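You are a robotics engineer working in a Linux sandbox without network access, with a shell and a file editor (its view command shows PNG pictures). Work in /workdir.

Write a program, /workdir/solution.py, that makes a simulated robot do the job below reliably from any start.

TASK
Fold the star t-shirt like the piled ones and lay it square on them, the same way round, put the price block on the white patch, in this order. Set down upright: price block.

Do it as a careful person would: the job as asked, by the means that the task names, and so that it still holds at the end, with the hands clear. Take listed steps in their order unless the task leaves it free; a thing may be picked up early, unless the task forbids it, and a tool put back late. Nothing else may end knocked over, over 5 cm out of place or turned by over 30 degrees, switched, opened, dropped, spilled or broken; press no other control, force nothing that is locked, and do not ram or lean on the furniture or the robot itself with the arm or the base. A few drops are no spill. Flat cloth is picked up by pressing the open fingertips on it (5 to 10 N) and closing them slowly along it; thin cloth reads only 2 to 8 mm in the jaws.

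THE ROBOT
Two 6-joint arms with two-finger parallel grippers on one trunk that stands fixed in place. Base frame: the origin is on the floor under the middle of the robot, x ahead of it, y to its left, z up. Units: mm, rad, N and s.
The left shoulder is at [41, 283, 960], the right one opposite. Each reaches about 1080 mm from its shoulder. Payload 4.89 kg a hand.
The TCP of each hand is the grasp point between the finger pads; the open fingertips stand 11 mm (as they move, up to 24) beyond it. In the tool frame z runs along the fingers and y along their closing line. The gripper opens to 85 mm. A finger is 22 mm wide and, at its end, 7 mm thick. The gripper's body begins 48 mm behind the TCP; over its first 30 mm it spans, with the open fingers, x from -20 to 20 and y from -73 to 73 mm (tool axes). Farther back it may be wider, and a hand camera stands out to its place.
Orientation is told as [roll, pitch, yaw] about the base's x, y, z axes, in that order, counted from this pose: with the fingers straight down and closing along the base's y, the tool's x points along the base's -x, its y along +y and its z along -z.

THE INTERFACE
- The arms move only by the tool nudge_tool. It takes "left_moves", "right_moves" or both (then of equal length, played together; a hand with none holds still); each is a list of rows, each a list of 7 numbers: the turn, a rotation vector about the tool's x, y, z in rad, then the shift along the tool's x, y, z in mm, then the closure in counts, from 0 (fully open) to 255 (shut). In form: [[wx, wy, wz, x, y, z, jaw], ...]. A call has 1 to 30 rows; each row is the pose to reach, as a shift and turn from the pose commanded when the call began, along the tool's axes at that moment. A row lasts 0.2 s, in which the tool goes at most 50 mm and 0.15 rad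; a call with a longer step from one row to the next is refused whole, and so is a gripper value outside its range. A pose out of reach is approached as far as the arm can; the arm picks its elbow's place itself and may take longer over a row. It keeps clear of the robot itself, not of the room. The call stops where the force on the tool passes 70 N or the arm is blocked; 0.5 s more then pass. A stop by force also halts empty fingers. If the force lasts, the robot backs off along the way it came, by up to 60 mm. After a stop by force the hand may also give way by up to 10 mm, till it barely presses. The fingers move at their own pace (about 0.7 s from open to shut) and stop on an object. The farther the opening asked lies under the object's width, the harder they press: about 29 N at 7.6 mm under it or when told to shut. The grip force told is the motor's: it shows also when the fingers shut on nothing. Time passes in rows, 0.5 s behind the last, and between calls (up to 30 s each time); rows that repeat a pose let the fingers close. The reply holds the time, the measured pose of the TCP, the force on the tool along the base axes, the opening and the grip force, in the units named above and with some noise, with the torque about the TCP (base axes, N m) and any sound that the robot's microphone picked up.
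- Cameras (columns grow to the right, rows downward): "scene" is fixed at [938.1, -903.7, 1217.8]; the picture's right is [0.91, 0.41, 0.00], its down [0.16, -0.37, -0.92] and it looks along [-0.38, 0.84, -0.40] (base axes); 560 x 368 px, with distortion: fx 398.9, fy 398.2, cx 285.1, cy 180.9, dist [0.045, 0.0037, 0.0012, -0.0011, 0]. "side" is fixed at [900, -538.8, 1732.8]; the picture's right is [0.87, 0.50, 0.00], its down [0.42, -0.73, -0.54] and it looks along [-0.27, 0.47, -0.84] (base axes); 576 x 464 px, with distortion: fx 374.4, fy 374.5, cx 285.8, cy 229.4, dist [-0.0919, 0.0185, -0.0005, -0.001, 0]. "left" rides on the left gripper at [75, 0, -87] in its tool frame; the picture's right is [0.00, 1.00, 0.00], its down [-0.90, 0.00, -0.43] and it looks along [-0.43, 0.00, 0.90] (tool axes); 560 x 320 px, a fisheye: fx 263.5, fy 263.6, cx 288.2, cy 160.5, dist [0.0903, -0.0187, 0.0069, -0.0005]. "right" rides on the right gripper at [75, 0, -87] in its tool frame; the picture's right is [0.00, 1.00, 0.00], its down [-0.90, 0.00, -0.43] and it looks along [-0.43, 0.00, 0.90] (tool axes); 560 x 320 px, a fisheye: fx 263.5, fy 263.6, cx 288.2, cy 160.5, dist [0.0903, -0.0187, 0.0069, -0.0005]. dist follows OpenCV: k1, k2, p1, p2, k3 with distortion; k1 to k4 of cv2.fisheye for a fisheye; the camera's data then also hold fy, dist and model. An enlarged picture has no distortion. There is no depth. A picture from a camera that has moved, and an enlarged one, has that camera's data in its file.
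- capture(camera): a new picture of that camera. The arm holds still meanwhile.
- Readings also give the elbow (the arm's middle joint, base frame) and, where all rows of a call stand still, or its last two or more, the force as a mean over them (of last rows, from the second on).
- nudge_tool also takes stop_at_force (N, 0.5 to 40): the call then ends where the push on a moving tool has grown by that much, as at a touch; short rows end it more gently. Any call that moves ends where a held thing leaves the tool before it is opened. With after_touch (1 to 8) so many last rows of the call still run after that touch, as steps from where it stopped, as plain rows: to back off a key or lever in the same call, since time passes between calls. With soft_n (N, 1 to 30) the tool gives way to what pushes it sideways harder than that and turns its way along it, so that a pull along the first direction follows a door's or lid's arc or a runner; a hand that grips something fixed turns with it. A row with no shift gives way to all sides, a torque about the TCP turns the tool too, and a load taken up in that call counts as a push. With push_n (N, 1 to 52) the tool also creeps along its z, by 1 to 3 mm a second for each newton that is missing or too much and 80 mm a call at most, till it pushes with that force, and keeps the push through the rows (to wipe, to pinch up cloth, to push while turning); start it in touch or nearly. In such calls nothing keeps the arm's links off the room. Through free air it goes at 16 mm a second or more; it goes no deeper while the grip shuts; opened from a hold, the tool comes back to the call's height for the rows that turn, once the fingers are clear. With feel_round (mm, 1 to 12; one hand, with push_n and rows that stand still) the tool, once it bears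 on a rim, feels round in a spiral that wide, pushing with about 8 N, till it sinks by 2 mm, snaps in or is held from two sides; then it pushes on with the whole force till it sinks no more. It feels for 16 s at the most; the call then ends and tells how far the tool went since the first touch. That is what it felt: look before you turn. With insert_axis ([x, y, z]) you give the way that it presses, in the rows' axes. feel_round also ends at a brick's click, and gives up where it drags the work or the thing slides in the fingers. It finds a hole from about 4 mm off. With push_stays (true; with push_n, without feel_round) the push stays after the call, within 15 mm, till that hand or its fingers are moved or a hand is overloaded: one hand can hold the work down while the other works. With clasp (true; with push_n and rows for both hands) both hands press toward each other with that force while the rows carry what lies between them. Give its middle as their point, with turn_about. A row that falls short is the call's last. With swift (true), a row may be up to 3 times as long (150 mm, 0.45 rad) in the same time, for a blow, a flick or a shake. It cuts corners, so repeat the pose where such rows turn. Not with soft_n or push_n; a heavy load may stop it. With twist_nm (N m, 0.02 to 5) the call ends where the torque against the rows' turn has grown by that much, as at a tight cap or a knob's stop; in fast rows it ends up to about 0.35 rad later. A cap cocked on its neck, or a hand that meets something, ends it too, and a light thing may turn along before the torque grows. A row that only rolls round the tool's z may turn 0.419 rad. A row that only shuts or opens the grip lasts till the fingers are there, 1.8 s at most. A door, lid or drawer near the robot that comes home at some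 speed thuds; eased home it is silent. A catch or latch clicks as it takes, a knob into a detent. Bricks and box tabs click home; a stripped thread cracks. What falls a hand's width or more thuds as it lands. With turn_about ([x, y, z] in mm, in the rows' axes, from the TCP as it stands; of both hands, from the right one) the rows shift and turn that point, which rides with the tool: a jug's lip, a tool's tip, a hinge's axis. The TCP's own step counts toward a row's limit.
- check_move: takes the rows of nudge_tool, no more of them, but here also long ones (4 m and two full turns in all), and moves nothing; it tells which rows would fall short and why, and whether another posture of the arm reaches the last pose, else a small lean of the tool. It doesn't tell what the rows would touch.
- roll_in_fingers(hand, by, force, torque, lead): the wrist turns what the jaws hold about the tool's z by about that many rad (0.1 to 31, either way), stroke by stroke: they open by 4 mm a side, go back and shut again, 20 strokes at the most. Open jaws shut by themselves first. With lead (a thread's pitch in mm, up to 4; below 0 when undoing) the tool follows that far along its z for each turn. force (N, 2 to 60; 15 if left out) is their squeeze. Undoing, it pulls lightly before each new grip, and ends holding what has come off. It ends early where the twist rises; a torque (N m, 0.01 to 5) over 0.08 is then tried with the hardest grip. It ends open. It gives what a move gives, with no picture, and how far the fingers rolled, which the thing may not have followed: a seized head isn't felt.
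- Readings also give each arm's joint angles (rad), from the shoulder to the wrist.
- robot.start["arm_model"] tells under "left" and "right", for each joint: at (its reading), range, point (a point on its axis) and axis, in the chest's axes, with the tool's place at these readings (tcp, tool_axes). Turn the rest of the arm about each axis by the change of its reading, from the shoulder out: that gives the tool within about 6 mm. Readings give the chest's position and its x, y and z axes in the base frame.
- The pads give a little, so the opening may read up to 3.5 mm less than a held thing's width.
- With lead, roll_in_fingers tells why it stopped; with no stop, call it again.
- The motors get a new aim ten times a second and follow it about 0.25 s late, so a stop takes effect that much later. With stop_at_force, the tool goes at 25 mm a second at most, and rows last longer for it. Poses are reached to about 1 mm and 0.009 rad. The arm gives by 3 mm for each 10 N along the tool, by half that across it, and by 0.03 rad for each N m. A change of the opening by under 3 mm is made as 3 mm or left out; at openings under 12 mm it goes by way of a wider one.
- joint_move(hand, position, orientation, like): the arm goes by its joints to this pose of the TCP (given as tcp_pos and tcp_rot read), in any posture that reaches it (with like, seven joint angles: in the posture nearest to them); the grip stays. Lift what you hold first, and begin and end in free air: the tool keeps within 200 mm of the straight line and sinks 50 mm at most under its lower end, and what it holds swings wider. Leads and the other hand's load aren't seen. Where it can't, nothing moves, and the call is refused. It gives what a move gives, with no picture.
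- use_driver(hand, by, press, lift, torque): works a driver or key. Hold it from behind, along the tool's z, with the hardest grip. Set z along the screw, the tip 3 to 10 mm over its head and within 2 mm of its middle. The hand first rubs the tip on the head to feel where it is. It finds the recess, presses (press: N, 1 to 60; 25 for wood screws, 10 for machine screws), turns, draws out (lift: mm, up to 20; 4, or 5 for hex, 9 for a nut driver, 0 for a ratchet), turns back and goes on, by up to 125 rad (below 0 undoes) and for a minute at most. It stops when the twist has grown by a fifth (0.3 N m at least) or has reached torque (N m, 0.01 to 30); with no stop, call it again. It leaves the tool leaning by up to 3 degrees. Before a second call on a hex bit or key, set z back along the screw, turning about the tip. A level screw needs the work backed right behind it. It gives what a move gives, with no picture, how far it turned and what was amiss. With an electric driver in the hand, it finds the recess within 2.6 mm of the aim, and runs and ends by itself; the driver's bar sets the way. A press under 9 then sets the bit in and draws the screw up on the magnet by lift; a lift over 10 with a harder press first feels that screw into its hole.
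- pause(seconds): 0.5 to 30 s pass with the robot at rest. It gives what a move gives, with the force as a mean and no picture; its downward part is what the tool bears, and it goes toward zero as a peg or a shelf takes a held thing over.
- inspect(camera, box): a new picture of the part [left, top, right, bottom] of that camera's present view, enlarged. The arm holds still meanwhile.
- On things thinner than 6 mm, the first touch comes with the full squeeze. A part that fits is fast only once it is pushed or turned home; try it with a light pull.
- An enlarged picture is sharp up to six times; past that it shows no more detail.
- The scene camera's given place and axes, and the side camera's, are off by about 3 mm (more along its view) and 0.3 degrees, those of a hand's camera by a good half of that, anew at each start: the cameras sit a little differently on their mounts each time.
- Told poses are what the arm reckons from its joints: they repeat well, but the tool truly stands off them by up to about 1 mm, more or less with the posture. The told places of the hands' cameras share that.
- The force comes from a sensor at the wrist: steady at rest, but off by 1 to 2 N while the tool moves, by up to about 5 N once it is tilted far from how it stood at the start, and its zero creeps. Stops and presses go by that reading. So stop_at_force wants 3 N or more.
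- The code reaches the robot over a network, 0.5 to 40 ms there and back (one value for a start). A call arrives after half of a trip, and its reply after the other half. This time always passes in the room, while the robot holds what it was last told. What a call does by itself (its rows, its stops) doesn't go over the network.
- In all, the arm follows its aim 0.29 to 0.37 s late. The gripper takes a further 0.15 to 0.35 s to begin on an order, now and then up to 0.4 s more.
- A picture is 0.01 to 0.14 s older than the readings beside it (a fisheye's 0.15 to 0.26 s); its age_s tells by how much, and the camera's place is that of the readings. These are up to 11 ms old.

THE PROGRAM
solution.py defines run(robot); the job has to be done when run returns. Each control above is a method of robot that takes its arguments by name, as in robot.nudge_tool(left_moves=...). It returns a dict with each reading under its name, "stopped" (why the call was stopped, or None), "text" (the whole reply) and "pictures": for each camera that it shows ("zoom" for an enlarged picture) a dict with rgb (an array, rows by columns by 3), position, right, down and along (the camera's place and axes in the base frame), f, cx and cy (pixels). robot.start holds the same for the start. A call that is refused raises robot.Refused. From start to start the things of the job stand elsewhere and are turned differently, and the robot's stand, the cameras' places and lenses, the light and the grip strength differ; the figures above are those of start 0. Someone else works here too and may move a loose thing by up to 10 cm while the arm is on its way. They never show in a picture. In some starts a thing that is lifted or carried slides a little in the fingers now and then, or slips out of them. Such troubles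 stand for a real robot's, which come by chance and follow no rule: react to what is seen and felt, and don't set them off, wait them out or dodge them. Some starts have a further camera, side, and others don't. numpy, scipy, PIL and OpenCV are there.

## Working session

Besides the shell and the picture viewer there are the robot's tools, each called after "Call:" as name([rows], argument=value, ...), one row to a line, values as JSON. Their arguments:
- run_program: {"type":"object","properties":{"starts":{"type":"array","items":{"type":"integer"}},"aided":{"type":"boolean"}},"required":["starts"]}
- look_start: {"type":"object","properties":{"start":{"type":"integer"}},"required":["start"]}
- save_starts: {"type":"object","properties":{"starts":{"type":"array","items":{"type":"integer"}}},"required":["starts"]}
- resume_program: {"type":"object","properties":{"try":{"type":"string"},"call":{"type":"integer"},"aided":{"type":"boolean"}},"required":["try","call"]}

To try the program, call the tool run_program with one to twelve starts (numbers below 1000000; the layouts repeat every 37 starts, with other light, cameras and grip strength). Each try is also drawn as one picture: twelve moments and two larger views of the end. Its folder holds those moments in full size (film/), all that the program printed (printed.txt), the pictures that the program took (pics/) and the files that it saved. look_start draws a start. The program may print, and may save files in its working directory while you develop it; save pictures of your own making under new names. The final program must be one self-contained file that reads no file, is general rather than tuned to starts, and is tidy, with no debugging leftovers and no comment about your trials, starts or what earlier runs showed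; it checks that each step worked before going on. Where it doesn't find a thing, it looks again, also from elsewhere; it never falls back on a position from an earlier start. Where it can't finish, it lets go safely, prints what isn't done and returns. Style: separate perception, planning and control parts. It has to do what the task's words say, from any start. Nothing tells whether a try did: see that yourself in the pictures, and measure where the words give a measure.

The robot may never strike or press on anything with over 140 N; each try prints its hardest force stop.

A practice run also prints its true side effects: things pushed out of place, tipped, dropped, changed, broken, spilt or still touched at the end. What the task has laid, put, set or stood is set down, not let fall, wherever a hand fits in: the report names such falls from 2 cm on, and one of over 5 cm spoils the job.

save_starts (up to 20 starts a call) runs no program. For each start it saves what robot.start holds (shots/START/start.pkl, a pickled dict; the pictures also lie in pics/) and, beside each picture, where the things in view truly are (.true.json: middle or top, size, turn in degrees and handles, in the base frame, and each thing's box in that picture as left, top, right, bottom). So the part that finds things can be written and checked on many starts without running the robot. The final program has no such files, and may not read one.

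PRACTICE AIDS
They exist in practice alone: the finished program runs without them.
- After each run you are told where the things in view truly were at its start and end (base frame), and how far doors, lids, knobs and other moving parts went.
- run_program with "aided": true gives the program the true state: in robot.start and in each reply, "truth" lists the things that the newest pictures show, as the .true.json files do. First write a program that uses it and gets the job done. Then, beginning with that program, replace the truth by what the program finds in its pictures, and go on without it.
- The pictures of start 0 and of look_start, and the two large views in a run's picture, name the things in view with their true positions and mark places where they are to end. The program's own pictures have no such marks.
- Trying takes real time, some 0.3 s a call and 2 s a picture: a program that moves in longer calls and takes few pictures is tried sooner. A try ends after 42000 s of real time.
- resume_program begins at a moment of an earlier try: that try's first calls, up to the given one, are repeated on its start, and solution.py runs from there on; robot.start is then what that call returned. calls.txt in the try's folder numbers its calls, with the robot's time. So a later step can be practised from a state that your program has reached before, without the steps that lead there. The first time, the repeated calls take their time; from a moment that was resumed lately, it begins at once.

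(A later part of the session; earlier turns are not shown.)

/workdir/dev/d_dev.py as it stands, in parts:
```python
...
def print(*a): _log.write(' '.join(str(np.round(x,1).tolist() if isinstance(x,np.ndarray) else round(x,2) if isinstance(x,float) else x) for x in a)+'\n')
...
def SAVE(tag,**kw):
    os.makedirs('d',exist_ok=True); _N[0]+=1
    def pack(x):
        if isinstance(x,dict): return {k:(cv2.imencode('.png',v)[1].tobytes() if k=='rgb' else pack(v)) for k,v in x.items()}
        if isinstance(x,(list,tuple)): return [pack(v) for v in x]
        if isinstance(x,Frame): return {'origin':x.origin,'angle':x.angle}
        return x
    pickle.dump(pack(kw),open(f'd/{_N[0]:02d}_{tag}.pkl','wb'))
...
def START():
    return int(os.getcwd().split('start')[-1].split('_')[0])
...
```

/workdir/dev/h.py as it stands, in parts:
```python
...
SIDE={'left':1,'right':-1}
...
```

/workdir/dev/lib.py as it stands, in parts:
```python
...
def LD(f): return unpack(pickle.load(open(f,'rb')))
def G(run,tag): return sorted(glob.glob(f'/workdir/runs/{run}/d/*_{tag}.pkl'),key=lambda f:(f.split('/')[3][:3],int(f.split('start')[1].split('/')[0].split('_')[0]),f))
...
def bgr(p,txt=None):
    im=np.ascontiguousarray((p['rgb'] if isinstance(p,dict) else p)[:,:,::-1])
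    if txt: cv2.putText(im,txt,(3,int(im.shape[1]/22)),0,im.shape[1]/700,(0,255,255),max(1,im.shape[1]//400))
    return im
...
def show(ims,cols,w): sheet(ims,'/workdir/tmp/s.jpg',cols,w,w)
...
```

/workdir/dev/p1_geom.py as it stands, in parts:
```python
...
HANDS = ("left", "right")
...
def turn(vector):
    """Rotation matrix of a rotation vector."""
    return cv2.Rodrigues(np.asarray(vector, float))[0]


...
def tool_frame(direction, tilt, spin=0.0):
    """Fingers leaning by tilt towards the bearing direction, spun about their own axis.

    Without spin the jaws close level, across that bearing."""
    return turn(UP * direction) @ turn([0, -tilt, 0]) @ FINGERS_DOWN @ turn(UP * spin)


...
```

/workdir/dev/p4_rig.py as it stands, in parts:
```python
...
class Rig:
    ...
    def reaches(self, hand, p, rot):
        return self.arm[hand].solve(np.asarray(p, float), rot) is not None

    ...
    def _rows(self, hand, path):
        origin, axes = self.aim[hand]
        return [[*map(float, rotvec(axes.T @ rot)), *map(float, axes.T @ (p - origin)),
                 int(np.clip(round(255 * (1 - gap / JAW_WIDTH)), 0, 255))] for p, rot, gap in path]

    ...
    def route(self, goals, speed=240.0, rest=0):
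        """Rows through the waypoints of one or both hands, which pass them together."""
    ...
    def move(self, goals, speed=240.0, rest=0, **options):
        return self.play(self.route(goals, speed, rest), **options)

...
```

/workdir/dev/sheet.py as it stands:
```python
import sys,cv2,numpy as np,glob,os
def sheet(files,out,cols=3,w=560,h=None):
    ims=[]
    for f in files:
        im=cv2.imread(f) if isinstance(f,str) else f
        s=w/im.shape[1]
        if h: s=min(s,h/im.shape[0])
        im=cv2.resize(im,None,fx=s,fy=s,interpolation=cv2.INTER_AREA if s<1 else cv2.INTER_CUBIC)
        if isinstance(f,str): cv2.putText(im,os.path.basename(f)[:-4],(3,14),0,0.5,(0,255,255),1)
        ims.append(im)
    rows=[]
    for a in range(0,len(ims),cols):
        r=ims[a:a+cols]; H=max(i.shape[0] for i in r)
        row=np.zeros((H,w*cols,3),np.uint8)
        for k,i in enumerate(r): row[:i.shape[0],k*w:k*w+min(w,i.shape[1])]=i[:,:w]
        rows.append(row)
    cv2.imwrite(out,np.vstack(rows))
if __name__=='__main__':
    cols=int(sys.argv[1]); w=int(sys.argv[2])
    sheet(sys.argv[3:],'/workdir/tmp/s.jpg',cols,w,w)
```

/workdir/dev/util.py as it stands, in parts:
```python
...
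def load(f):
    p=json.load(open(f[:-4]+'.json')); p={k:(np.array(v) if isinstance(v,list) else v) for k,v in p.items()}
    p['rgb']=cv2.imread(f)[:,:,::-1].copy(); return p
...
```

View /workdir/tmp/s1.jpg

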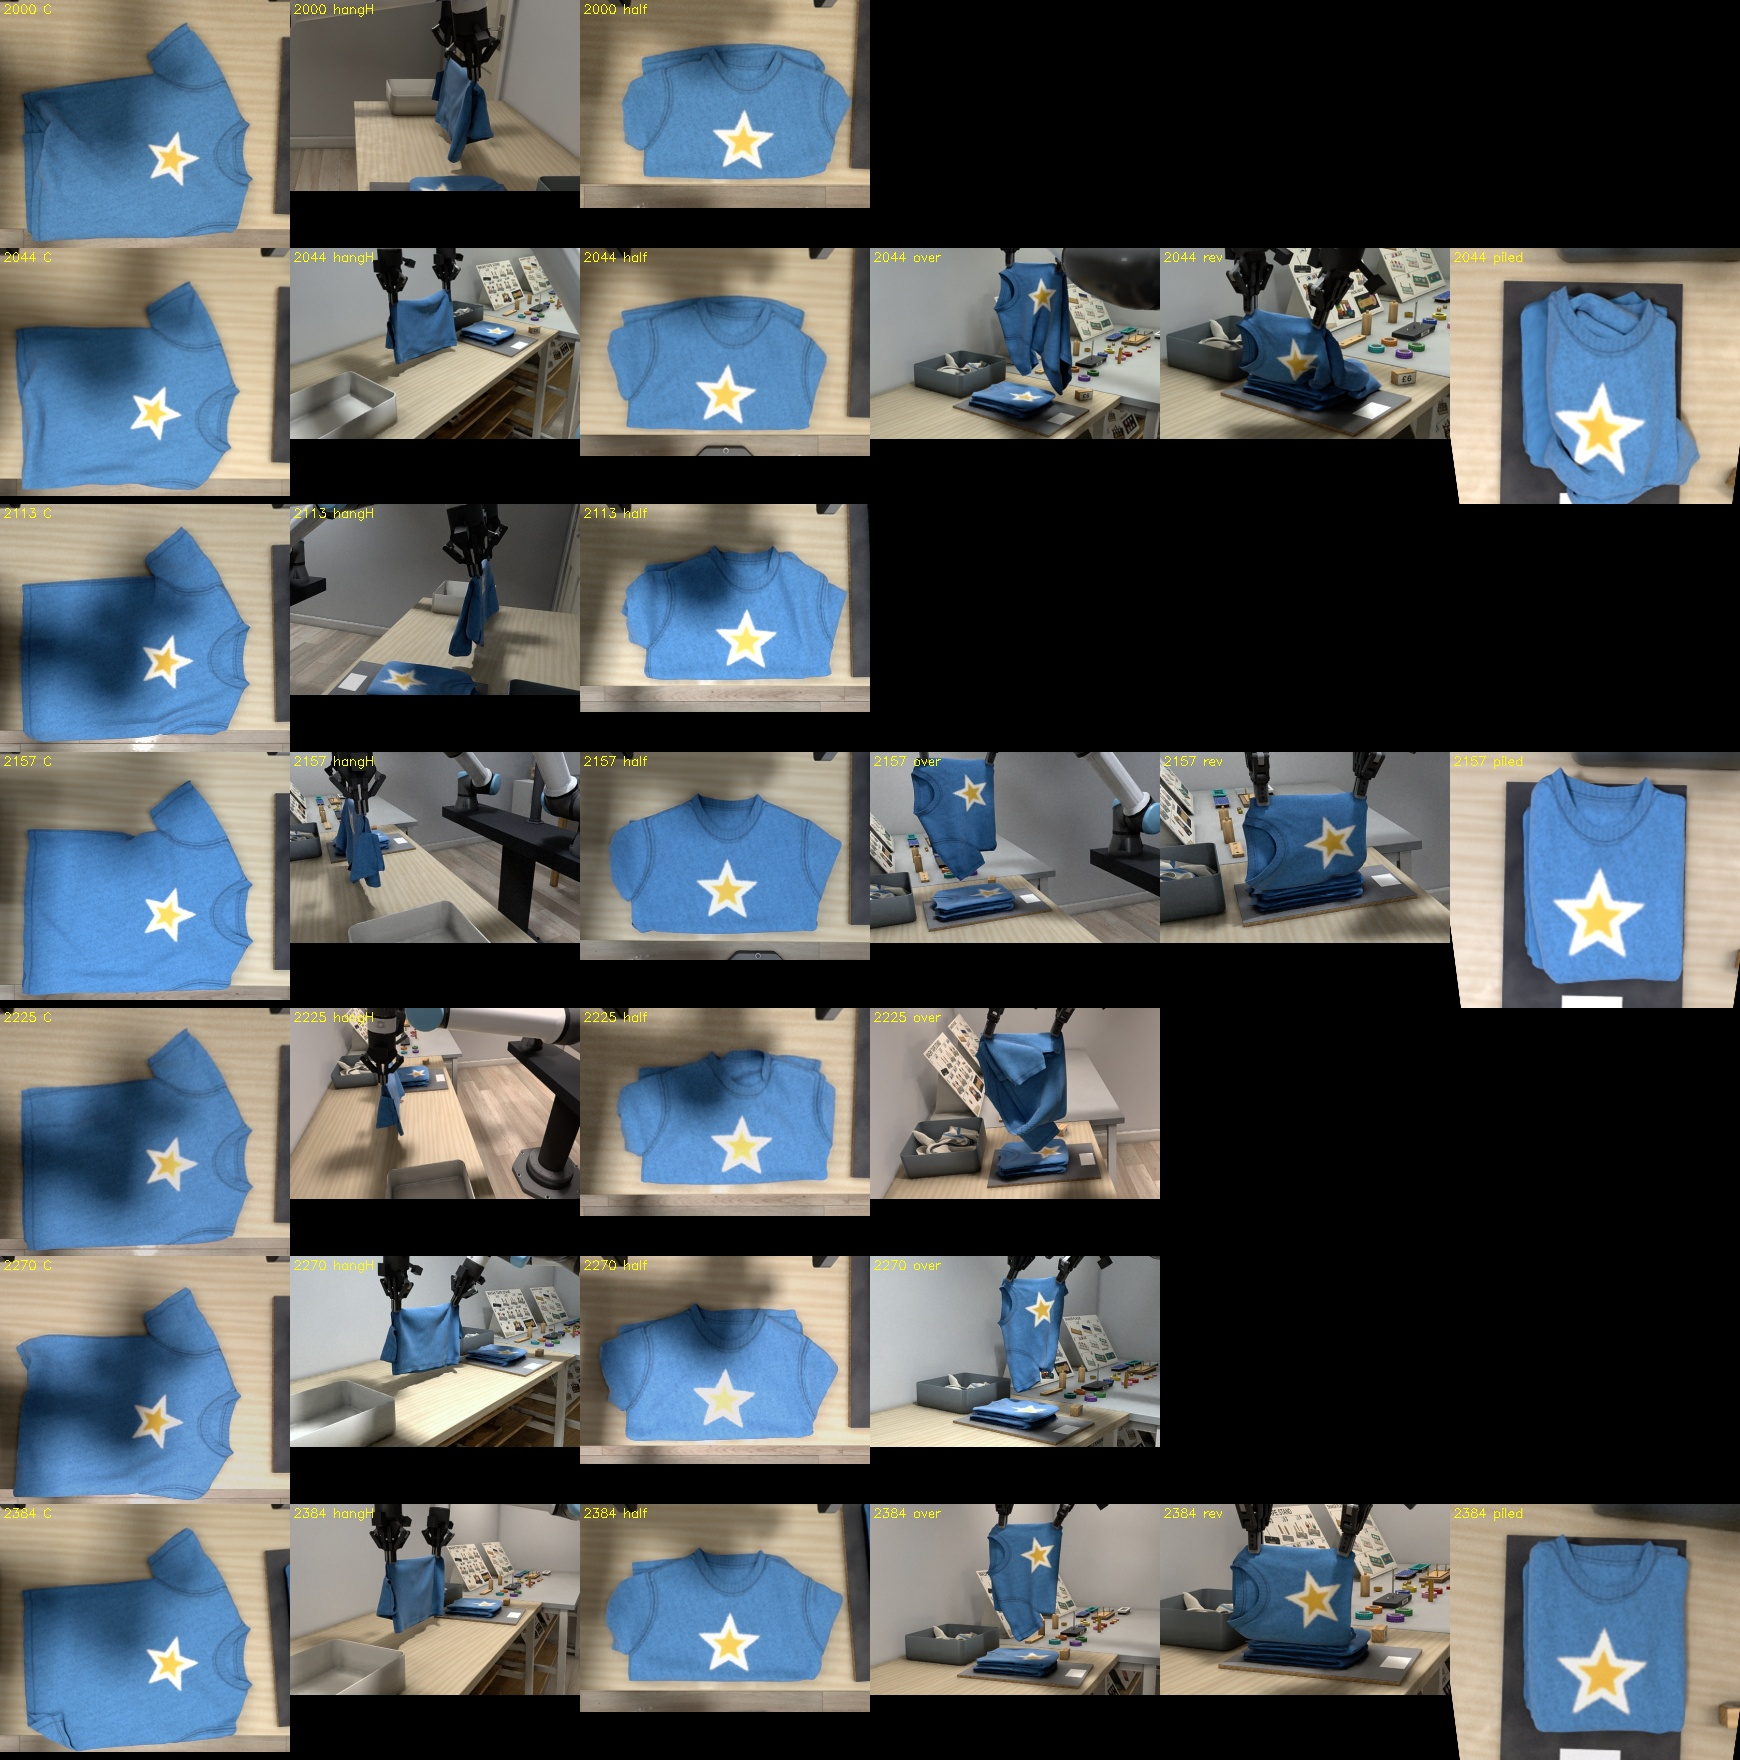

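View /workdir/tmp/s.jpg

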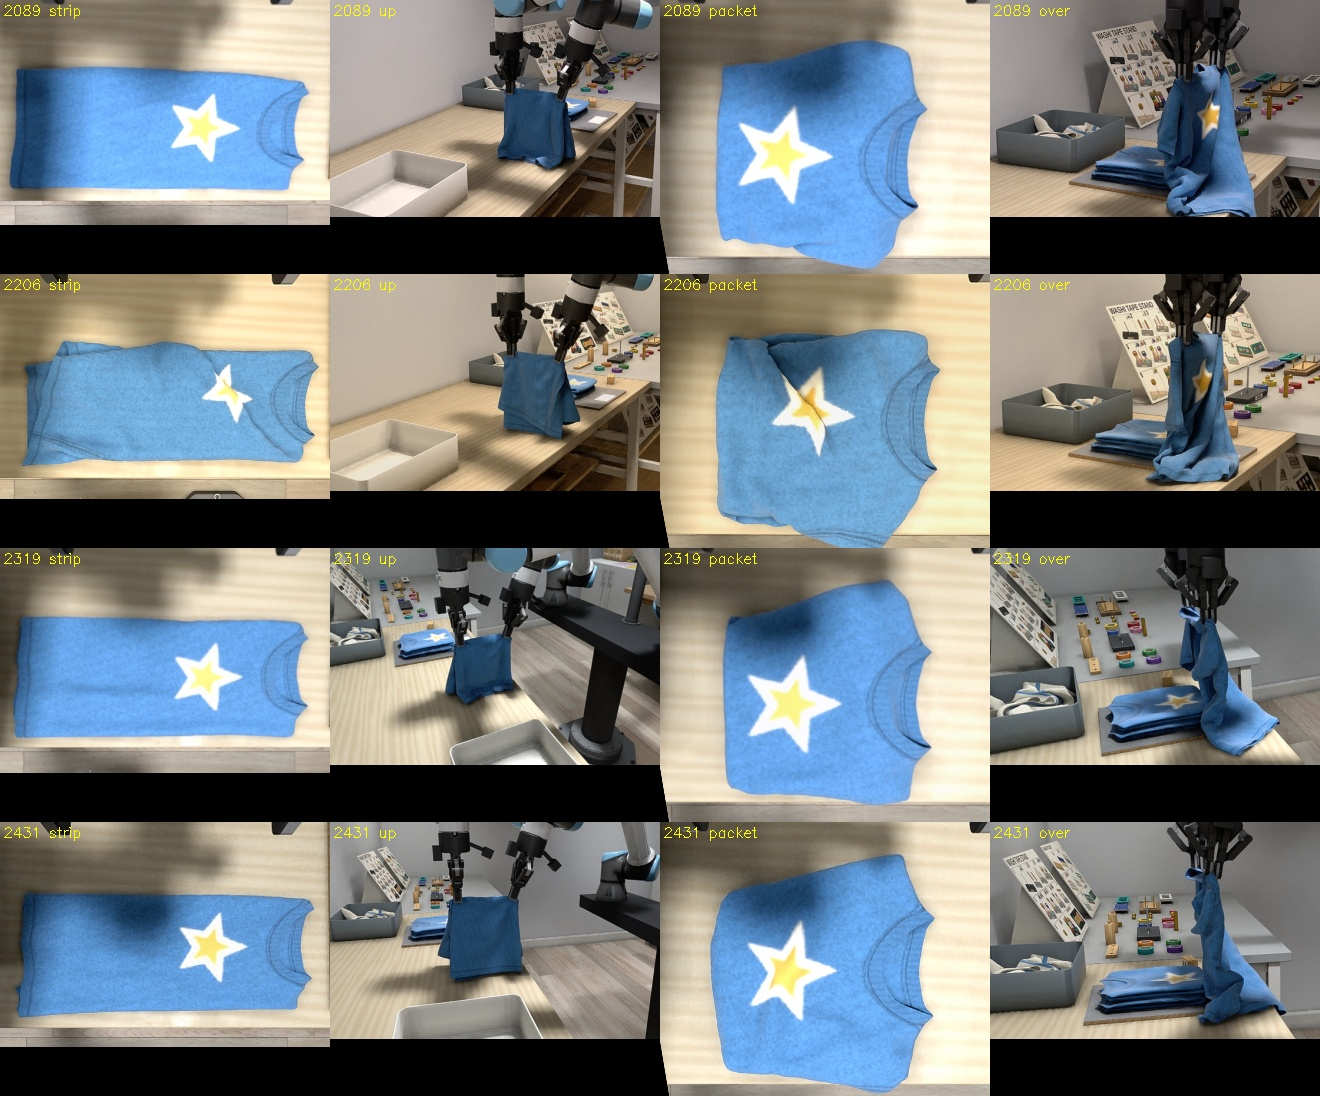

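```bash
cd /workdir; for s in 2000 2044 2113 2157 2225 2270 2384; do echo "== $s"; sed -n '/^half [0-9-]/,$p' runs/014_start$s/log.txt | grep -v 'truth \[\[.*\] 0\.\|File\|~~\|^    [a-z{]\|\^^\|^half' | head -10 | cut -c1-170; done; echo; grep -v '^    \|File' runs/014_start2338/log.txt | tail -12 | cut -c1-200; tail -3 runs/014_start2000/calls.txt | cut -c1-700;  cat runs/014_start2000/printed.txt | tail -5
```

```text
== 2000
tilt {'right': np.float64(0.25), 'left': np.float64(0.6)}
   t=103.0 r=1972 n=6 l:[621, 284, 916] F[1.3, -0.6, -0.8] gap 34.6/0.0 
   t=106.0 r=1975 n=11 l:[621, 204, 835] F[0.9, 0.4, -1.4] gap 34.6/0.0 r:[788, 204, 833] F[0.0, 0.5, -0.6] gap 34.6/0.0 
   t=107.3 r=1989 n=3 l:[621, 204, 768] F[2.7, 1.2, 8.5] gap 34.9/0.8 r:[788, 205, 769] F[0.0, 0.2, 7.4] gap 34.9/0.4 
   t=114.9 r=2198 n=9 l:[621, 204, 769] F[1.7, -2.1, 8.2] gap 3.5/26.0 r:[788, 204, 770] F[0.7, 0.2, 7.1] gap 4.8/3.8 
   t=119.2 r=2281 n=23 l:[698, -49, 1169] F[1.5, 0.3, -1.1] gap 3.2/25.5 r:[863, -63, 1170] F[-1.1, 1.4, -1.1] gap 3.2/25.5 
<run_path>.Trouble: a move ended early: the pose is out of reach

== 2044
tilt {'right': np.float64(0.0), 'left': np.float64(0.35)}
   t=100.1 r=1778 n=5 l:[523, -8, 916] F[0.0, 0.3, 0.0] gap 33.7/0.0 
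   t=103.2 r=1780 n=8 l:[523, -89, 834] F[-0.4, 0.8, 0.0] gap 33.7/0.2 r:[690, -90, 833] F[0.0, -0.3, 0.2] gap 33.7/0.1 
   t=104.4 r=1799 n=3 l:[524, -90, 768] F[0.8, 0.6, 8.8] gap 34.0/1.7 r:[690, -89, 767] F[-0.1, -0.7, 7.9] gap 34.0/0.8 
   t=108.6 r=1923 n=9 l:[523, -89, 768] F[0.1, 1.1, 7.1] gap 2.2/38.7 r:[690, -88, 769] F[0.3, 0.5, 6.9] gap 3.0/38.9 
   t=115.1 r=2059 n=29 l:[622, -396, 1164] F[0.0, 0.7, 0.0] gap 1.9/38.7 r:[800, -410, 1174] F[-0.9, 0.1, 0.0] gap 3.0/39.2 
   t=118.2 r=2125 n=11 l:[631, -234, 952] F[-0.1, 0.0, -0.2] gap 1.9/38.5 r:[802, -237, 953] F[-0.2, -0.4, -0.2] gap 3.0/38.7 
   t=121.7 r=2222 n=9 l:[623, -411, 829] F[-0.1, 1.4, 0.7] gap 1.9/39.2 r:[798, -427, 832] F[-0.2, -0.2, -0.4] gap 3.0/39.3 
   t=124.8 r=2292 n=9 l:[609, -403, 957] F[-0.2, 0.2, -0.3] gap 21.8/0.0 r:[799, -436, 964] F[0.5, -0.7, -1.0] gap 21.5/0.1 
   t=128.9 r=2295 n=17 r:[766, -333, 1097] F[0.4, -0.1, 0.1] gap 85.1/0.0 l:[499, 316, 978] F[-0.4, -0.4, -0.6] gap 85.1/0.0 
== 2113
tilt {'right': np.float64(0.2), 'left': np.float64(0.55)}
   t=108.4 r=1829 n=5 l:[671, 211, 915] F[-0.4, 0.9, 0.9] gap 34.4/0.0 
   t=111.5 r=1832 n=11 l:[672, 132, 834] F[-0.6, 1.2, 1.8] gap 34.4/0.0 r:[837, 134, 832] F[0.5, 0.0, 0.0] gap 34.0/0.0 
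   t=112.7 r=1847 n=3 l:[672, 131, 769] F[-0.6, 2.6, 7.9] gap 34.7/0.1 r:[836, 134, 768] F[0.5, -0.3, 8.7] gap 34.4/0.9 
   t=121.2 r=2073 n=9 l:[670, 131, 770] F[-1.2, 0.4, 7.7] gap 7.2/4.5 r:[836, 134, 769] F[-0.5, -0.2, 7.2] gap 5.6/3.2 
   t=123.1 r=2115 n=23 l:[670, 91, 891] F[-0.6, 0.5, 1.9] gap 0.0/16.3 r:[839, 92, 894] F[1.1, 0.3, -0.4] gap 3.2/30.8 stopped in row 5 (left hand): the held thing left t
lution.py", line 642, in plan_half
<run_path>.Trouble: a move ended early: stopped in row 5 (left hand): the held thing left the tool; the commanded pose is now the measured one

== 2157
tilt {'right': np.float64(0.0), 'left': np.float64(0.35)}
   t=98.5 r=1687 n=5 l:[531, 146, 918] F[0.6, 0.3, 1.0] gap 34.0/0.0 
   t=100.8 r=1689 n=8 l:[530, 66, 836] F[0.4, 0.5, 1.2] gap 34.0/0.0 r:[705, 68, 832] F[-0.5, -0.1, -0.4] gap 33.7/0.0 
   t=102.0 r=1703 n=3 l:[531, 66, 768] F[1.3, 0.7, 6.0] gap 34.0/0.0 r:[705, 67, 767] F[-1.9, -0.5, 8.5] gap 34.0/0.4 
   t=109.7 r=1929 n=9 l:[531, 66, 769] F[1.6, 0.2, 7.6] gap 5.4/3.0 r:[705, 67, 768] F[-1.6, 0.1, 7.1] gap 6.8/8.6 
   t=116.2 r=2296 n=29 l:[630, -248, 1170] F[0.7, 0.7, 0.5] gap 3.7/27.9 r:[809, -248, 1174] F[-0.9, 0.0, -1.2] gap 6.1/5.5 
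   t=119.1 r=2413 n=10 l:[627, -78, 976] F[1.0, 0.2, 0.9] gap 3.7/27.8 r:[806, -75, 980] F[-0.9, 0.9, -0.2] gap 6.1/5.5 
   t=121.9 r=2524 n=10 l:[630, -260, 831] F[1.1, 1.1, 1.5] gap 3.7/27.9 r:[807, -266, 832] F[-0.7, 0.4, 0.1] gap 6.1/5.7 
   t=125.1 r=2555 n=9 l:[621, -261, 962] F[0.1, 0.3, 0.6] gap 22.4/0.0 r:[809, -276, 965] F[-0.6, 0.2, 0.1] gap 22.1/0.1 
   t=129.4 r=2558 n=17 r:[767, -174, 1097] F[-1.3, -0.5, -1.3] gap 84.7/0.0 l:[502, 470, 978] F[0.3, 0.1, 0.5] gap 85.3/0.1 
== 2225
tilt {'right': np.float64(0.45), 'left': np.float64(0.8)}
   t=114.7 r=1882 n=7 l:[672, 291, 912] F[-1.2, 0.2, 0.9] gap 33.9/0.1 
   t=117.6 r=1884 n=11 l:[672, 211, 833] F[-1.3, 0.5, 1.3] gap 33.9/0.0 r:[836, 214, 833] F[0.6, 0.9, 0.6] gap 34.5/0.0 
   t=118.8 r=1897 n=3 l:[672, 211, 767] F[-1.8, 1.1, 9.5] gap 33.9/0.2 r:[837, 214, 769] F[-1.1, 0.3, 8.7] gap 34.5/1.0 
   t=127.3 r=2119 n=9 l:[671, 211, 767] F[-1.5, 1.5, 8.5] gap 4.5/5.1 r:[835, 214, 769] F[-0.3, 2.1, 8.3] gap 4.5/5.2 
   t=133.1 r=2243 n=25 l:[775, -131, 1171] F[0.4, 1.6, 0.3] gap 3.9/5.0 r:[940, -139, 1170] F[-0.4, 0.4, 0.6] gap 3.9/3.7 
   t=134.2 r=2262 n=11 l:[775, -131, 1165] F[0.0, 1.2, 0.6] gap 3.9/4.6 r:[940, -138, 1158] F[-0.4, 0.9, 0.9] gap 3.9/3.9 
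<run_path>.Trouble: a move ended early: the pose is out of reach

== 2270
tilt {'right': np.float64(0.1), 'left': np.float64(0.44999999999999996)}
   t=109.1 r=1860 n=4 l:[676, 151, 918] F[1.0, -0.3, -1.6] gap 34.0/0.0 
   t=111.6 r=1862 n=8 l:[676, 70, 837] F[1.1, 0.4, -0.9] gap 34.0/0.1 r:[847, 75, 833] F[0.1, 0.5, 0.3] gap 34.4/0.0 
   t=112.9 r=1876 n=3 l:[676, 70, 769] F[1.7, 0.4, 3.5] gap 34.0/0.1 r:[848, 75, 768] F[0.1, 0.1, 7.4] gap 34.8/1.5 
   t=121.1 r=2135 n=9 l:[677, 70, 770] F[0.4, 0.3, 7.6] gap 4.8/6.8 r:[847, 76, 769] F[0.1, 0.1, 7.5] gap 3.7/11.9 
   t=127.8 r=2273 n=29 l:[776, -245, 1165] F[0.0, -0.4, -1.8] gap 4.4/4.4 r:[946, -250, 1171] F[-0.3, 0.6, 0.3] gap 3.3/9.6 
   t=130.1 r=2316 n=11 l:[779, -134, 1013] F[0.4, 0.1, -0.9] gap 4.4/4.8 r:[946, -149, 1031] F[0.1, -0.2, 0.3] gap 3.3/10.1 
<run_path>.Trouble: a move ended early: the pose is out of reach

== 2384
tilt {'right': np.float64(0.0), 'left': np.float64(0.35)}
   t=98.7 r=1664 n=5 l:[581, 97, 918] F[1.1, 1.0, 0.3] gap 33.7/0.1 
   t=101.1 r=1666 n=8 l:[581, 18, 835] F[-0.3, 1.1, 0.9] gap 33.7/0.1 r:[744, 19, 832] F[0.4, -0.5, 0.2] gap 34.4/0.1 
   t=102.4 r=1683 n=3 l:[580, 18, 769] F[-1.5, 2.1, 9.6] gap 34.0/1.1 r:[744, 18, 768] F[-1.1, -1.3, 8.8] gap 34.7/1.3 
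   t=111.1 r=1963 n=9 l:[580, 18, 770] F[0.2, 2.5, 7.0] gap 4.9/8.0 r:[744, 19, 770] F[0.3, -0.9, 7.4] gap 7.6/10.6 
   t=117.4 r=2119 n=28 l:[681, -290, 1169] F[1.5, 1.7, 0.0] gap 4.0/5.1 r:[852, -282, 1173] F[-1.1, 0.4, -0.5] gap 6.8/7.8 
   t=121.2 r=2219 n=10 l:[669, -126, 978] F[1.6, 0.2, 0.1] gap 4.0/5.1 r:[835, -110, 978] F[-0.4, 0.4, -0.4] gap 6.8/7.4 
   t=125.0 r=2333 n=10 l:[685, -307, 832] F[1.4, 2.5, 0.8] gap 4.0/5.4 r:[854, -298, 832] F[-2.0, -0.3, 0.4] gap 6.8/7.1 
   t=128.0 r=2374 n=9 l:[673, -304, 963] F[-0.1, 0.8, -0.4] gap 22.0/0.1 r:[855, -308, 964] F[0.0, 0.1, 0.7] gap 22.0/0.0 
   t=132.1 r=2377 n=17 r:[813, -210, 1097] F[0.3, 0.2, 0.4] gap 85.1/0.1 l:[547, 419, 976] F[0.1, 0.4, -0.2] gap 85.1/0.0 

   t=36.3 r=677 n=13 l:[747, 227, 896] F[5.1, 1.0, -1.1] gap 2.4/34.5 
   t=39.4 r=722 n=12 l:[560, 444, 1117] F[1.2, 1.0, -0.3] gap 2.4/34.7 r:[563, 19, 1117] F[0.4, 0.3, -1.2] gap 2.4/34.7 
   t=43.0 r=774 n=14 l:[900, 460, 788] F[0.4, 0.3, -0.3] gap 2.4/35.0 r:[901, 7, 788] F[-0.3, 0.4, -0.3] gap 2.4/34.7 
   t=45.5 r=804 n=6 r:[885, 0, 874] F[-0.4, -0.2, -1.0] gap 45.6/0.0 
   t=48.2 r=833 n=10 r:[636, 220, 1079] F[0.6, -0.1, -1.2] gap 85.2/0.1 
diag [[105, 386], [230, 600], [3, 507], [302, 134], [80, 258]] [2.0, 40.0, 1.0, 10.0] 0.66 top 80.0
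fit 0.96 0.77 [73.1, 247.1] -141.23 [[-111.8, -88.3], [-343.3, -176.8], [-108.1, -246.5], [-107.6, 231.6], [-12.2, -4.1]]
shoulder [33.7, 401.5] -59
   t=50.2 r=860 n=6 r:[683, 257, 852] F[0.0, -0.3, 0.3] gap 30.0/0.2 
~~~^^^^^^^^^^^^^^^
<run_path>.Trouble: a move ended early: the pose is out of reach

53 107.3 s nudge_tool
54 114.9 s nudge_tool
55 119.2 s nudge_tool
```

```bash
cd /workdir; python3 - <<'E'
import sys; sys.path.insert(0,'/workdir/dev')
from lib import *
ims=[]
for s in (2157,2384):
    for tag in('laid','end'): ims.append(bgr(LD(G(f'014_start{s}',tag)[0])['pics'][1]))
for s in (2000,2225,2270,2338):
    fs=sorted(glob.glob(f'runs/014_start{s}/film/*')); ims.append(cv2.imread(fs[-1]))
print(fs)
show(ims,4,450)
E
```

```text
['runs/014_start2338/film/00_0s.png', 'runs/014_start2338/film/01_7s.png', 'runs/014_start2338/film/02_7s.png', 'runs/014_start2338/film/03_15s.png', 'runs/014_start2338/film/04_22s.png', 'runs/014_start2338/film/05_28s.png', 'runs/014_start2338/film/06_28s.png', 'runs/014_start2338/film/07_33s.png', 'runs/014_start2338/film/08_39s.png', 'runs/014_start2338/film/09_45s.png', 'runs/014_start2338/film/10_45s.png', 'runs/014_start2338/film/11_50s.png']
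```

View /workdir/tmp/s.jpg

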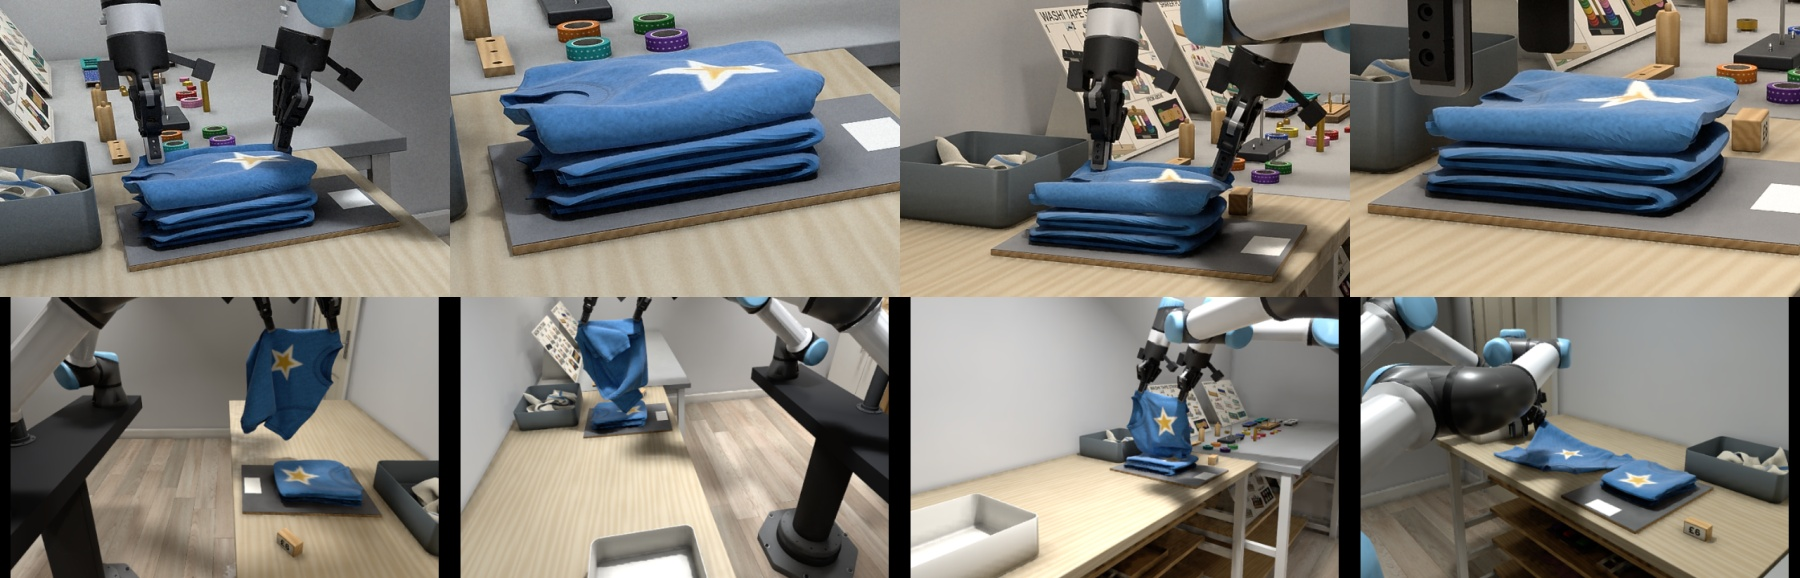

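```bash
cd /workdir/dev; cat > e5.py <<'E'
def work(rig):
    rng=np.random.default_rng(START()); out=[]
    base=[((700,-150,1050),(860,-150,1050)),((600,230,900),(600,70,900)),((880,420,800),(650,200,900))][START()%3]
    def frames(i):
        if i is None: return {'left':turn([-0.6,-0.5,0])@tool_frame(0.7,0),'right':turn([0.3,-0.3,0])@tool_frame(0.7,0)}
    R=frames(None)
    rig.move({h:[(np.array(p,float)+[0,SIDE[h]*100,100],R[h],0),(np.array(p,float),)] for h,p in zip(HANDS,base)})
    for i in range(260):
        goal={}
        for h,p in zip(HANDS,base):
            v=np.array([rng.uniform(-0.7,0.3)*SIDE[h],rng.uniform(-1.0,0),0]); q=np.array(p)+rng.uniform(-45,45,3)*[1,1,0.3]*(2.5 if START()%3==2 else 1)
            goal[h]=(q,turn(v)@tool_frame(rng.choice([0,np.pi/2]),0),0)
        if not all(rig.reaches(h,*goal[h][:2]) for h in HANDS): continue
        paths=rig.route({h:[goal[h]] for h in HANDS})
        rep=rig.robot.check_move(**{h+'_moves':rig._rows(h,paths[h]) for h in HANDS})
        out.append((paths,{k:v for k,v in rep.items() if k!='pictures'}))
        if len(out)<8: print(rep['text'])
    SAVE('check',out=out,start={k:v for k,v in rig.robot.start.items() if k!='pictures'})
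E
./build.sh p1_geom.py p2_cam.py p3_top.py p4_rig.py d_dev.py h.py h2.py e5.py; python3 -c "
import pickle;m=pickle.load(open('/workdir/shots/0/start.pkl','rb'))['arm_model']
for h in m: print(h,m[h])"
```

```text
built
left {'at': [0.13806, -0.02915, 0.0, 1.69262, 1.66365, 1.5708, 0.1384], 'range': [[-2.96706, 2.96706], [-1.65806, 1.95477], [0.0, 0.0], [0.03491, 2.86234], [-1.15192, 4.76475], [-2.96706, 2.96706], [-3.05433, 3.05433]], 'point': [[60.0, 420.0, 0.0], [41.0, 283.3, 0.0], [41.0, 283.3, 0.0], [46.8, 414.8, 424.8], [433.4, 361.0, 388.5], [415.9, 235.3, 388.5], [515.0, 221.5, 288.5]], 'axis': [[0.0, 0.0, -1.0], [0.1376, 0.9905, 0.0], [0.0, 0.0, 0.0], [0.1376, 0.9905, 0.0], [-0.1376, -0.9905, 0.0], [0.9905, -0.1376, 0.0001], [-0.0001, 0.0, 1.0]], 'slides': [False, False, False, False, False, False, False], 'tcp': [515.0, 221.5, 146.5], 'tool_axes': [[-1.0, -0.0004, -0.0001], [-0.0004, 1.0, 0.0], [0.0001, 0.0, -1.0]]}
right {'at': [0.24731, 0.1014, 0.0, 1.68896, 1.79071, 1.5708, 0.24731], 'range': [[-2.96706, 2.96706], [-1.65806, 1.95477], [0.0, 0.0], [0.03491, 2.86234], [-1.15192, 4.76475], [-2.96706, 2.96706], [-3.05433, 3.05433]], 'point': [[60.0, -420.0, 0.0], [26.2, -286.2, 0.0], [26.2, -286.2, 0.0], [100.0, -402.7, 422.8], [471.0, -309.1, 337.4], [439.9, -185.9, 337.4], [536.9, -161.4, 237.5]], 'axis': [[0.0, 0.0, 1.0], [-0.2447, 0.9696, 0.0], [0.0, 0.0, 0.0], [-0.2447, 0.9696, 0.0], [0.2447, -0.9696, 0.0], [-0.9696, -0.2447, -0.0002], [0.0002, 0.0001, -1.0]], 'slides': [False, False, False, False, False, False, False], 'tcp': [536.9, -161.4, 95.4], 'tool_axes': [[-1.0, 0.0, -0.0002], [0.0, 1.0, 0.0001], [0.0002, 0.0001, -1.0]]}
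```

Call:
run_program(starts=[0,31,2], aided=true)

```text
start 0: the program ran to its end; ended at 6 s after 244 calls; force stops 0; side effects: none; picture: runs/015_start0/film.png
truly, at the start (base frame, mm): blue star t-shirt middle [835.0, 458.0, 778.0], its own corners (two of the hem, then the upper outer ends) [[775.0, 491.0, 746.0], [824.0, 464.0, 745.0], [816.0, 362.0, 745.0], [822.0, 558.0, 749.0]], the middle of its top edge [912.0, 412.0, 745.0], 21% lying open; price block middle [723.0, -442.0, 755.0], turned 123.0 degrees; white patch top [652.0, -204.0, 748.0], turned -90.0 degrees; folded blue t-shirt middle [825.0, -209.0, 779.0], turned -89.0 degrees; black stall board middle [790.0, -204.0, 744.0], turned -90.0 degrees; folded blue t-shirt middle [835.0, -205.0, 758.0], turned -91.0 degrees
truly, at the end (base frame, mm): blue star t-shirt middle [835.0, 458.0, 778.0], its own corners (two of the hem, then the upper outer ends) [[775.0, 491.0, 746.0], [824.0, 464.0, 745.0], [816.0, 362.0, 745.0], [822.0, 558.0, 749.0]], the middle of its top edge [912.0, 412.0, 745.0], 21% lying open; price block middle [723.0, -442.0, 755.0], turned 123.0 degrees; white patch top [652.0, -204.0, 748.0], turned -90.0 degrees; folded blue t-shirt middle [825.0, -209.0, 779.0], turned -89.0 degrees; folded blue t-shirt middle [835.0, -205.0, 758.0], turned -91.0 degrees; black stall board middle [790.0, -204.0, 744.0], turned -90.0 degrees; grey tub middle [1099.0, -320.0, 780.0], turned -90.0 degrees; tea towel middle [1104.0, -337.0, 767.0], its own corners [[1080.0, -297.0, 745.0], [1191.0, -302.0, 751.0], [1211.0, -363.0, 824.0], [1020.0, -451.0, 752.0]], 23% lying open

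start 31: the program ran to its end; ended at 8 s after 261 calls; force stops 0; side effects: none; picture: runs/015_start31/film.png
truly, at the start (base frame, mm): blue star t-shirt middle [747.0, 349.0, 778.0], its own corners (two of the hem, then the upper outer ends) [[679.0, 355.0, 746.0], [734.0, 350.0, 745.0], [766.0, 253.0, 745.0], [696.0, 436.0, 749.0]], the middle of its top edge [835.0, 336.0, 745.0], 21% lying open; price block middle [681.0, -463.0, 755.0], turned 73.0 degrees; white patch top [607.0, -273.0, 748.0], turned -93.0 degrees; white tub middle [740.0, 346.0, 780.0], turned -95.0 degrees; folded blue t-shirt middle [779.0, -287.0, 779.0], turned -92.0 degrees; black stall board middle [744.0, -280.0, 744.0], turned -93.0 degrees; folded blue t-shirt middle [789.0, -286.0, 758.0], turned -95.0 degrees
truly, at the end (base frame, mm): blue star t-shirt middle [747.0, 349.0, 778.0], its own corners (two of the hem, then the upper outer ends) [[679.0, 355.0, 746.0], [734.0, 350.0, 745.0], [766.0, 253.0, 745.0], [696.0, 436.0, 749.0]], the middle of its top edge [835.0, 336.0, 745.0], 21% lying open; price block middle [681.0, -463.0, 755.0], turned 73.0 degrees; white patch top [607.0, -273.0, 748.0], turned -93.0 degrees; white tub middle [740.0, 346.0, 780.0], turned -95.0 degrees; black stall board middle [744.0, -280.0, 744.0], turned -93.0 degrees; folded blue t-shirt middle [779.0, -287.0, 779.0], turned -92.0 degrees; folded blue t-shirt middle [789.0, -286.0, 758.0], turned -95.0 degrees

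start 2: the program ran to its end; ended at 6 s after 249 calls; force stops 0; side effects: fair tee is still touched; picture: runs/015_start2/film.png
truly, at the start (base frame, mm): blue star t-shirt middle [855.0, 419.0, 778.0], its own corners (two of the hem, then the upper outer ends) [[791.0, 395.0, 746.0], [843.0, 414.0, 745.0], [914.0, 341.0, 745.0], [771.0, 475.0, 749.0]], the middle of its top edge [940.0, 446.0, 745.0], 21% lying open; price block middle [712.0, -428.0, 755.0], turned 123.0 degrees; white patch top [654.0, -197.0, 748.0], turned -92.0 degrees; white tub middle [850.0, 414.0, 780.0], turned -70.0 degrees; folded blue t-shirt middle [826.0, -209.0, 779.0], turned -91.0 degrees; black stall board middle [792.0, -203.0, 744.0], turned -92.0 degrees; folded blue t-shirt middle [836.0, -207.0, 758.0], turned -94.0 degrees
truly, at the end (base frame, mm): blue star t-shirt middle [856.0, 406.0, 770.0], its own corners (two of the hem, then the upper outer ends) [[790.0, 394.0, 746.0], [843.0, 414.0, 746.0], [914.0, 340.0, 745.0], [771.0, 475.0, 749.0]], the middle of its top edge [937.0, 445.0, 746.0], 21% lying open; price block middle [712.0, -428.0, 755.0], turned 123.0 degrees; white patch top [654.0, -197.0, 748.0], turned -92.0 degrees; white tub middle [850.0, 414.0, 780.0], turned -70.0 degrees
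```

```bash
cd /workdir; ls; ls dev runs | head -100; wc -l dev/*.py; head -c 5000 runs/015_start0/log.txt
```

```text
__pycache__
dev
pics
runs
shots
solution.py
start0
tmp
dev:
a1.py
a2.py
a3.py
a4.py
a5.py
a6.py
base0.py
build.sh
d_dev.py
e1.py
e2.py
e3.py
e4.py
e5.py
edges.json
fake.py
fake_sil.py
grid.py
h.py
h2.py
kin0.py
lib.py
p1_geom.py
p2_cam.py
p3_top.py
p4_rig.py
sheet.py
tops.py
util.py

runs:
003_start0
004_start0
004_start6
004_start9
005_start0
005_start31
005_start6
005_start9
006_start0
006_start6
006_start9
007_start6
008_start2
009_start118
009_start127
009_start137
009_start17
009_start2
009_start41
009_start48
009_start60
009_start79
009_start87
009_start9
009_start99
010_start150
010_start194
010_start239
010_start263
010_start307
010_start356
010_start375
010_start420
010_start469
010_start488
010_start534
010_start581
011_start1006
011_start1052
011_start1099
011_start668
011_start712
011_start757
011_start781
011_start825
011_start874
011_start893
011_start938
011_start987
012_start1112
012_start1156
012_start1201
012_start1225
012_start1269
012_start1318
012_start1337
012_start1382
012_start1431
012_start1450
012_start1496
012_start1543
013_start1556
013_start1600
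013_start1645
013_start1669
013_start1713
013_start1762
013_start1781
   144 dev/a1.py
   199 dev/a2.py
   130 dev/a3.py
   109 dev/a4.py
   127 dev/a5.py
   188 dev/a6.py
   104 dev/base0.py
    36 dev/d_dev.py
    22 dev/e1.py
    36 dev/e2.py
    30 dev/e3.py
    23 dev/e4.py
    18 dev/e5.py
    60 dev/fake.py
    17 dev/fake_sil.py
    14 dev/grid.py
    86 dev/h.py
    62 dev/h2.py
    33 dev/kin0.py
    28 dev/lib.py
   119 dev/p1_geom.py
    39 dev/p2_cam.py
    86 dev/p3_top.py
   110 dev/p4_rig.py
    20 dev/sheet.py
     7 dev/tops.py
    25 dev/util.py
  1872 total
   t=2.9 r=2 n=11 l:[700, -150, 1051] F[-0.8, 0.8, 1.8] gap 0.0/21.3 r:[859, -150, 1050] F[0.4, 0.0, 1.2] gap 0.0/22.7 
every row is in reach
every row is in reach
left hand would fall short: row 6 (row 6: the arm would meet the other arm; short by 2.0 mm and 0.07 rad; no clear posture reaches the last pose from here; it does with the tool turned by [0.0, -0.262, 0.0] rad about the base axes)
right hand would fall short: row 6 (row 6: the arm would meet the other arm; short by 2.0 mm and 0.07 rad; another posture of the arm reaches the last pose)
every row is in reach
right hand would fall short: row 8 (row 8: the arm would meet the other arm; short by 7.0 mm and 0.157 rad; no clear posture reaches the last pose from here; it does with the tool turned by [0.0, 0.262, -0.017] rad about the base axes)
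every row is in reach
every row is in reach
```

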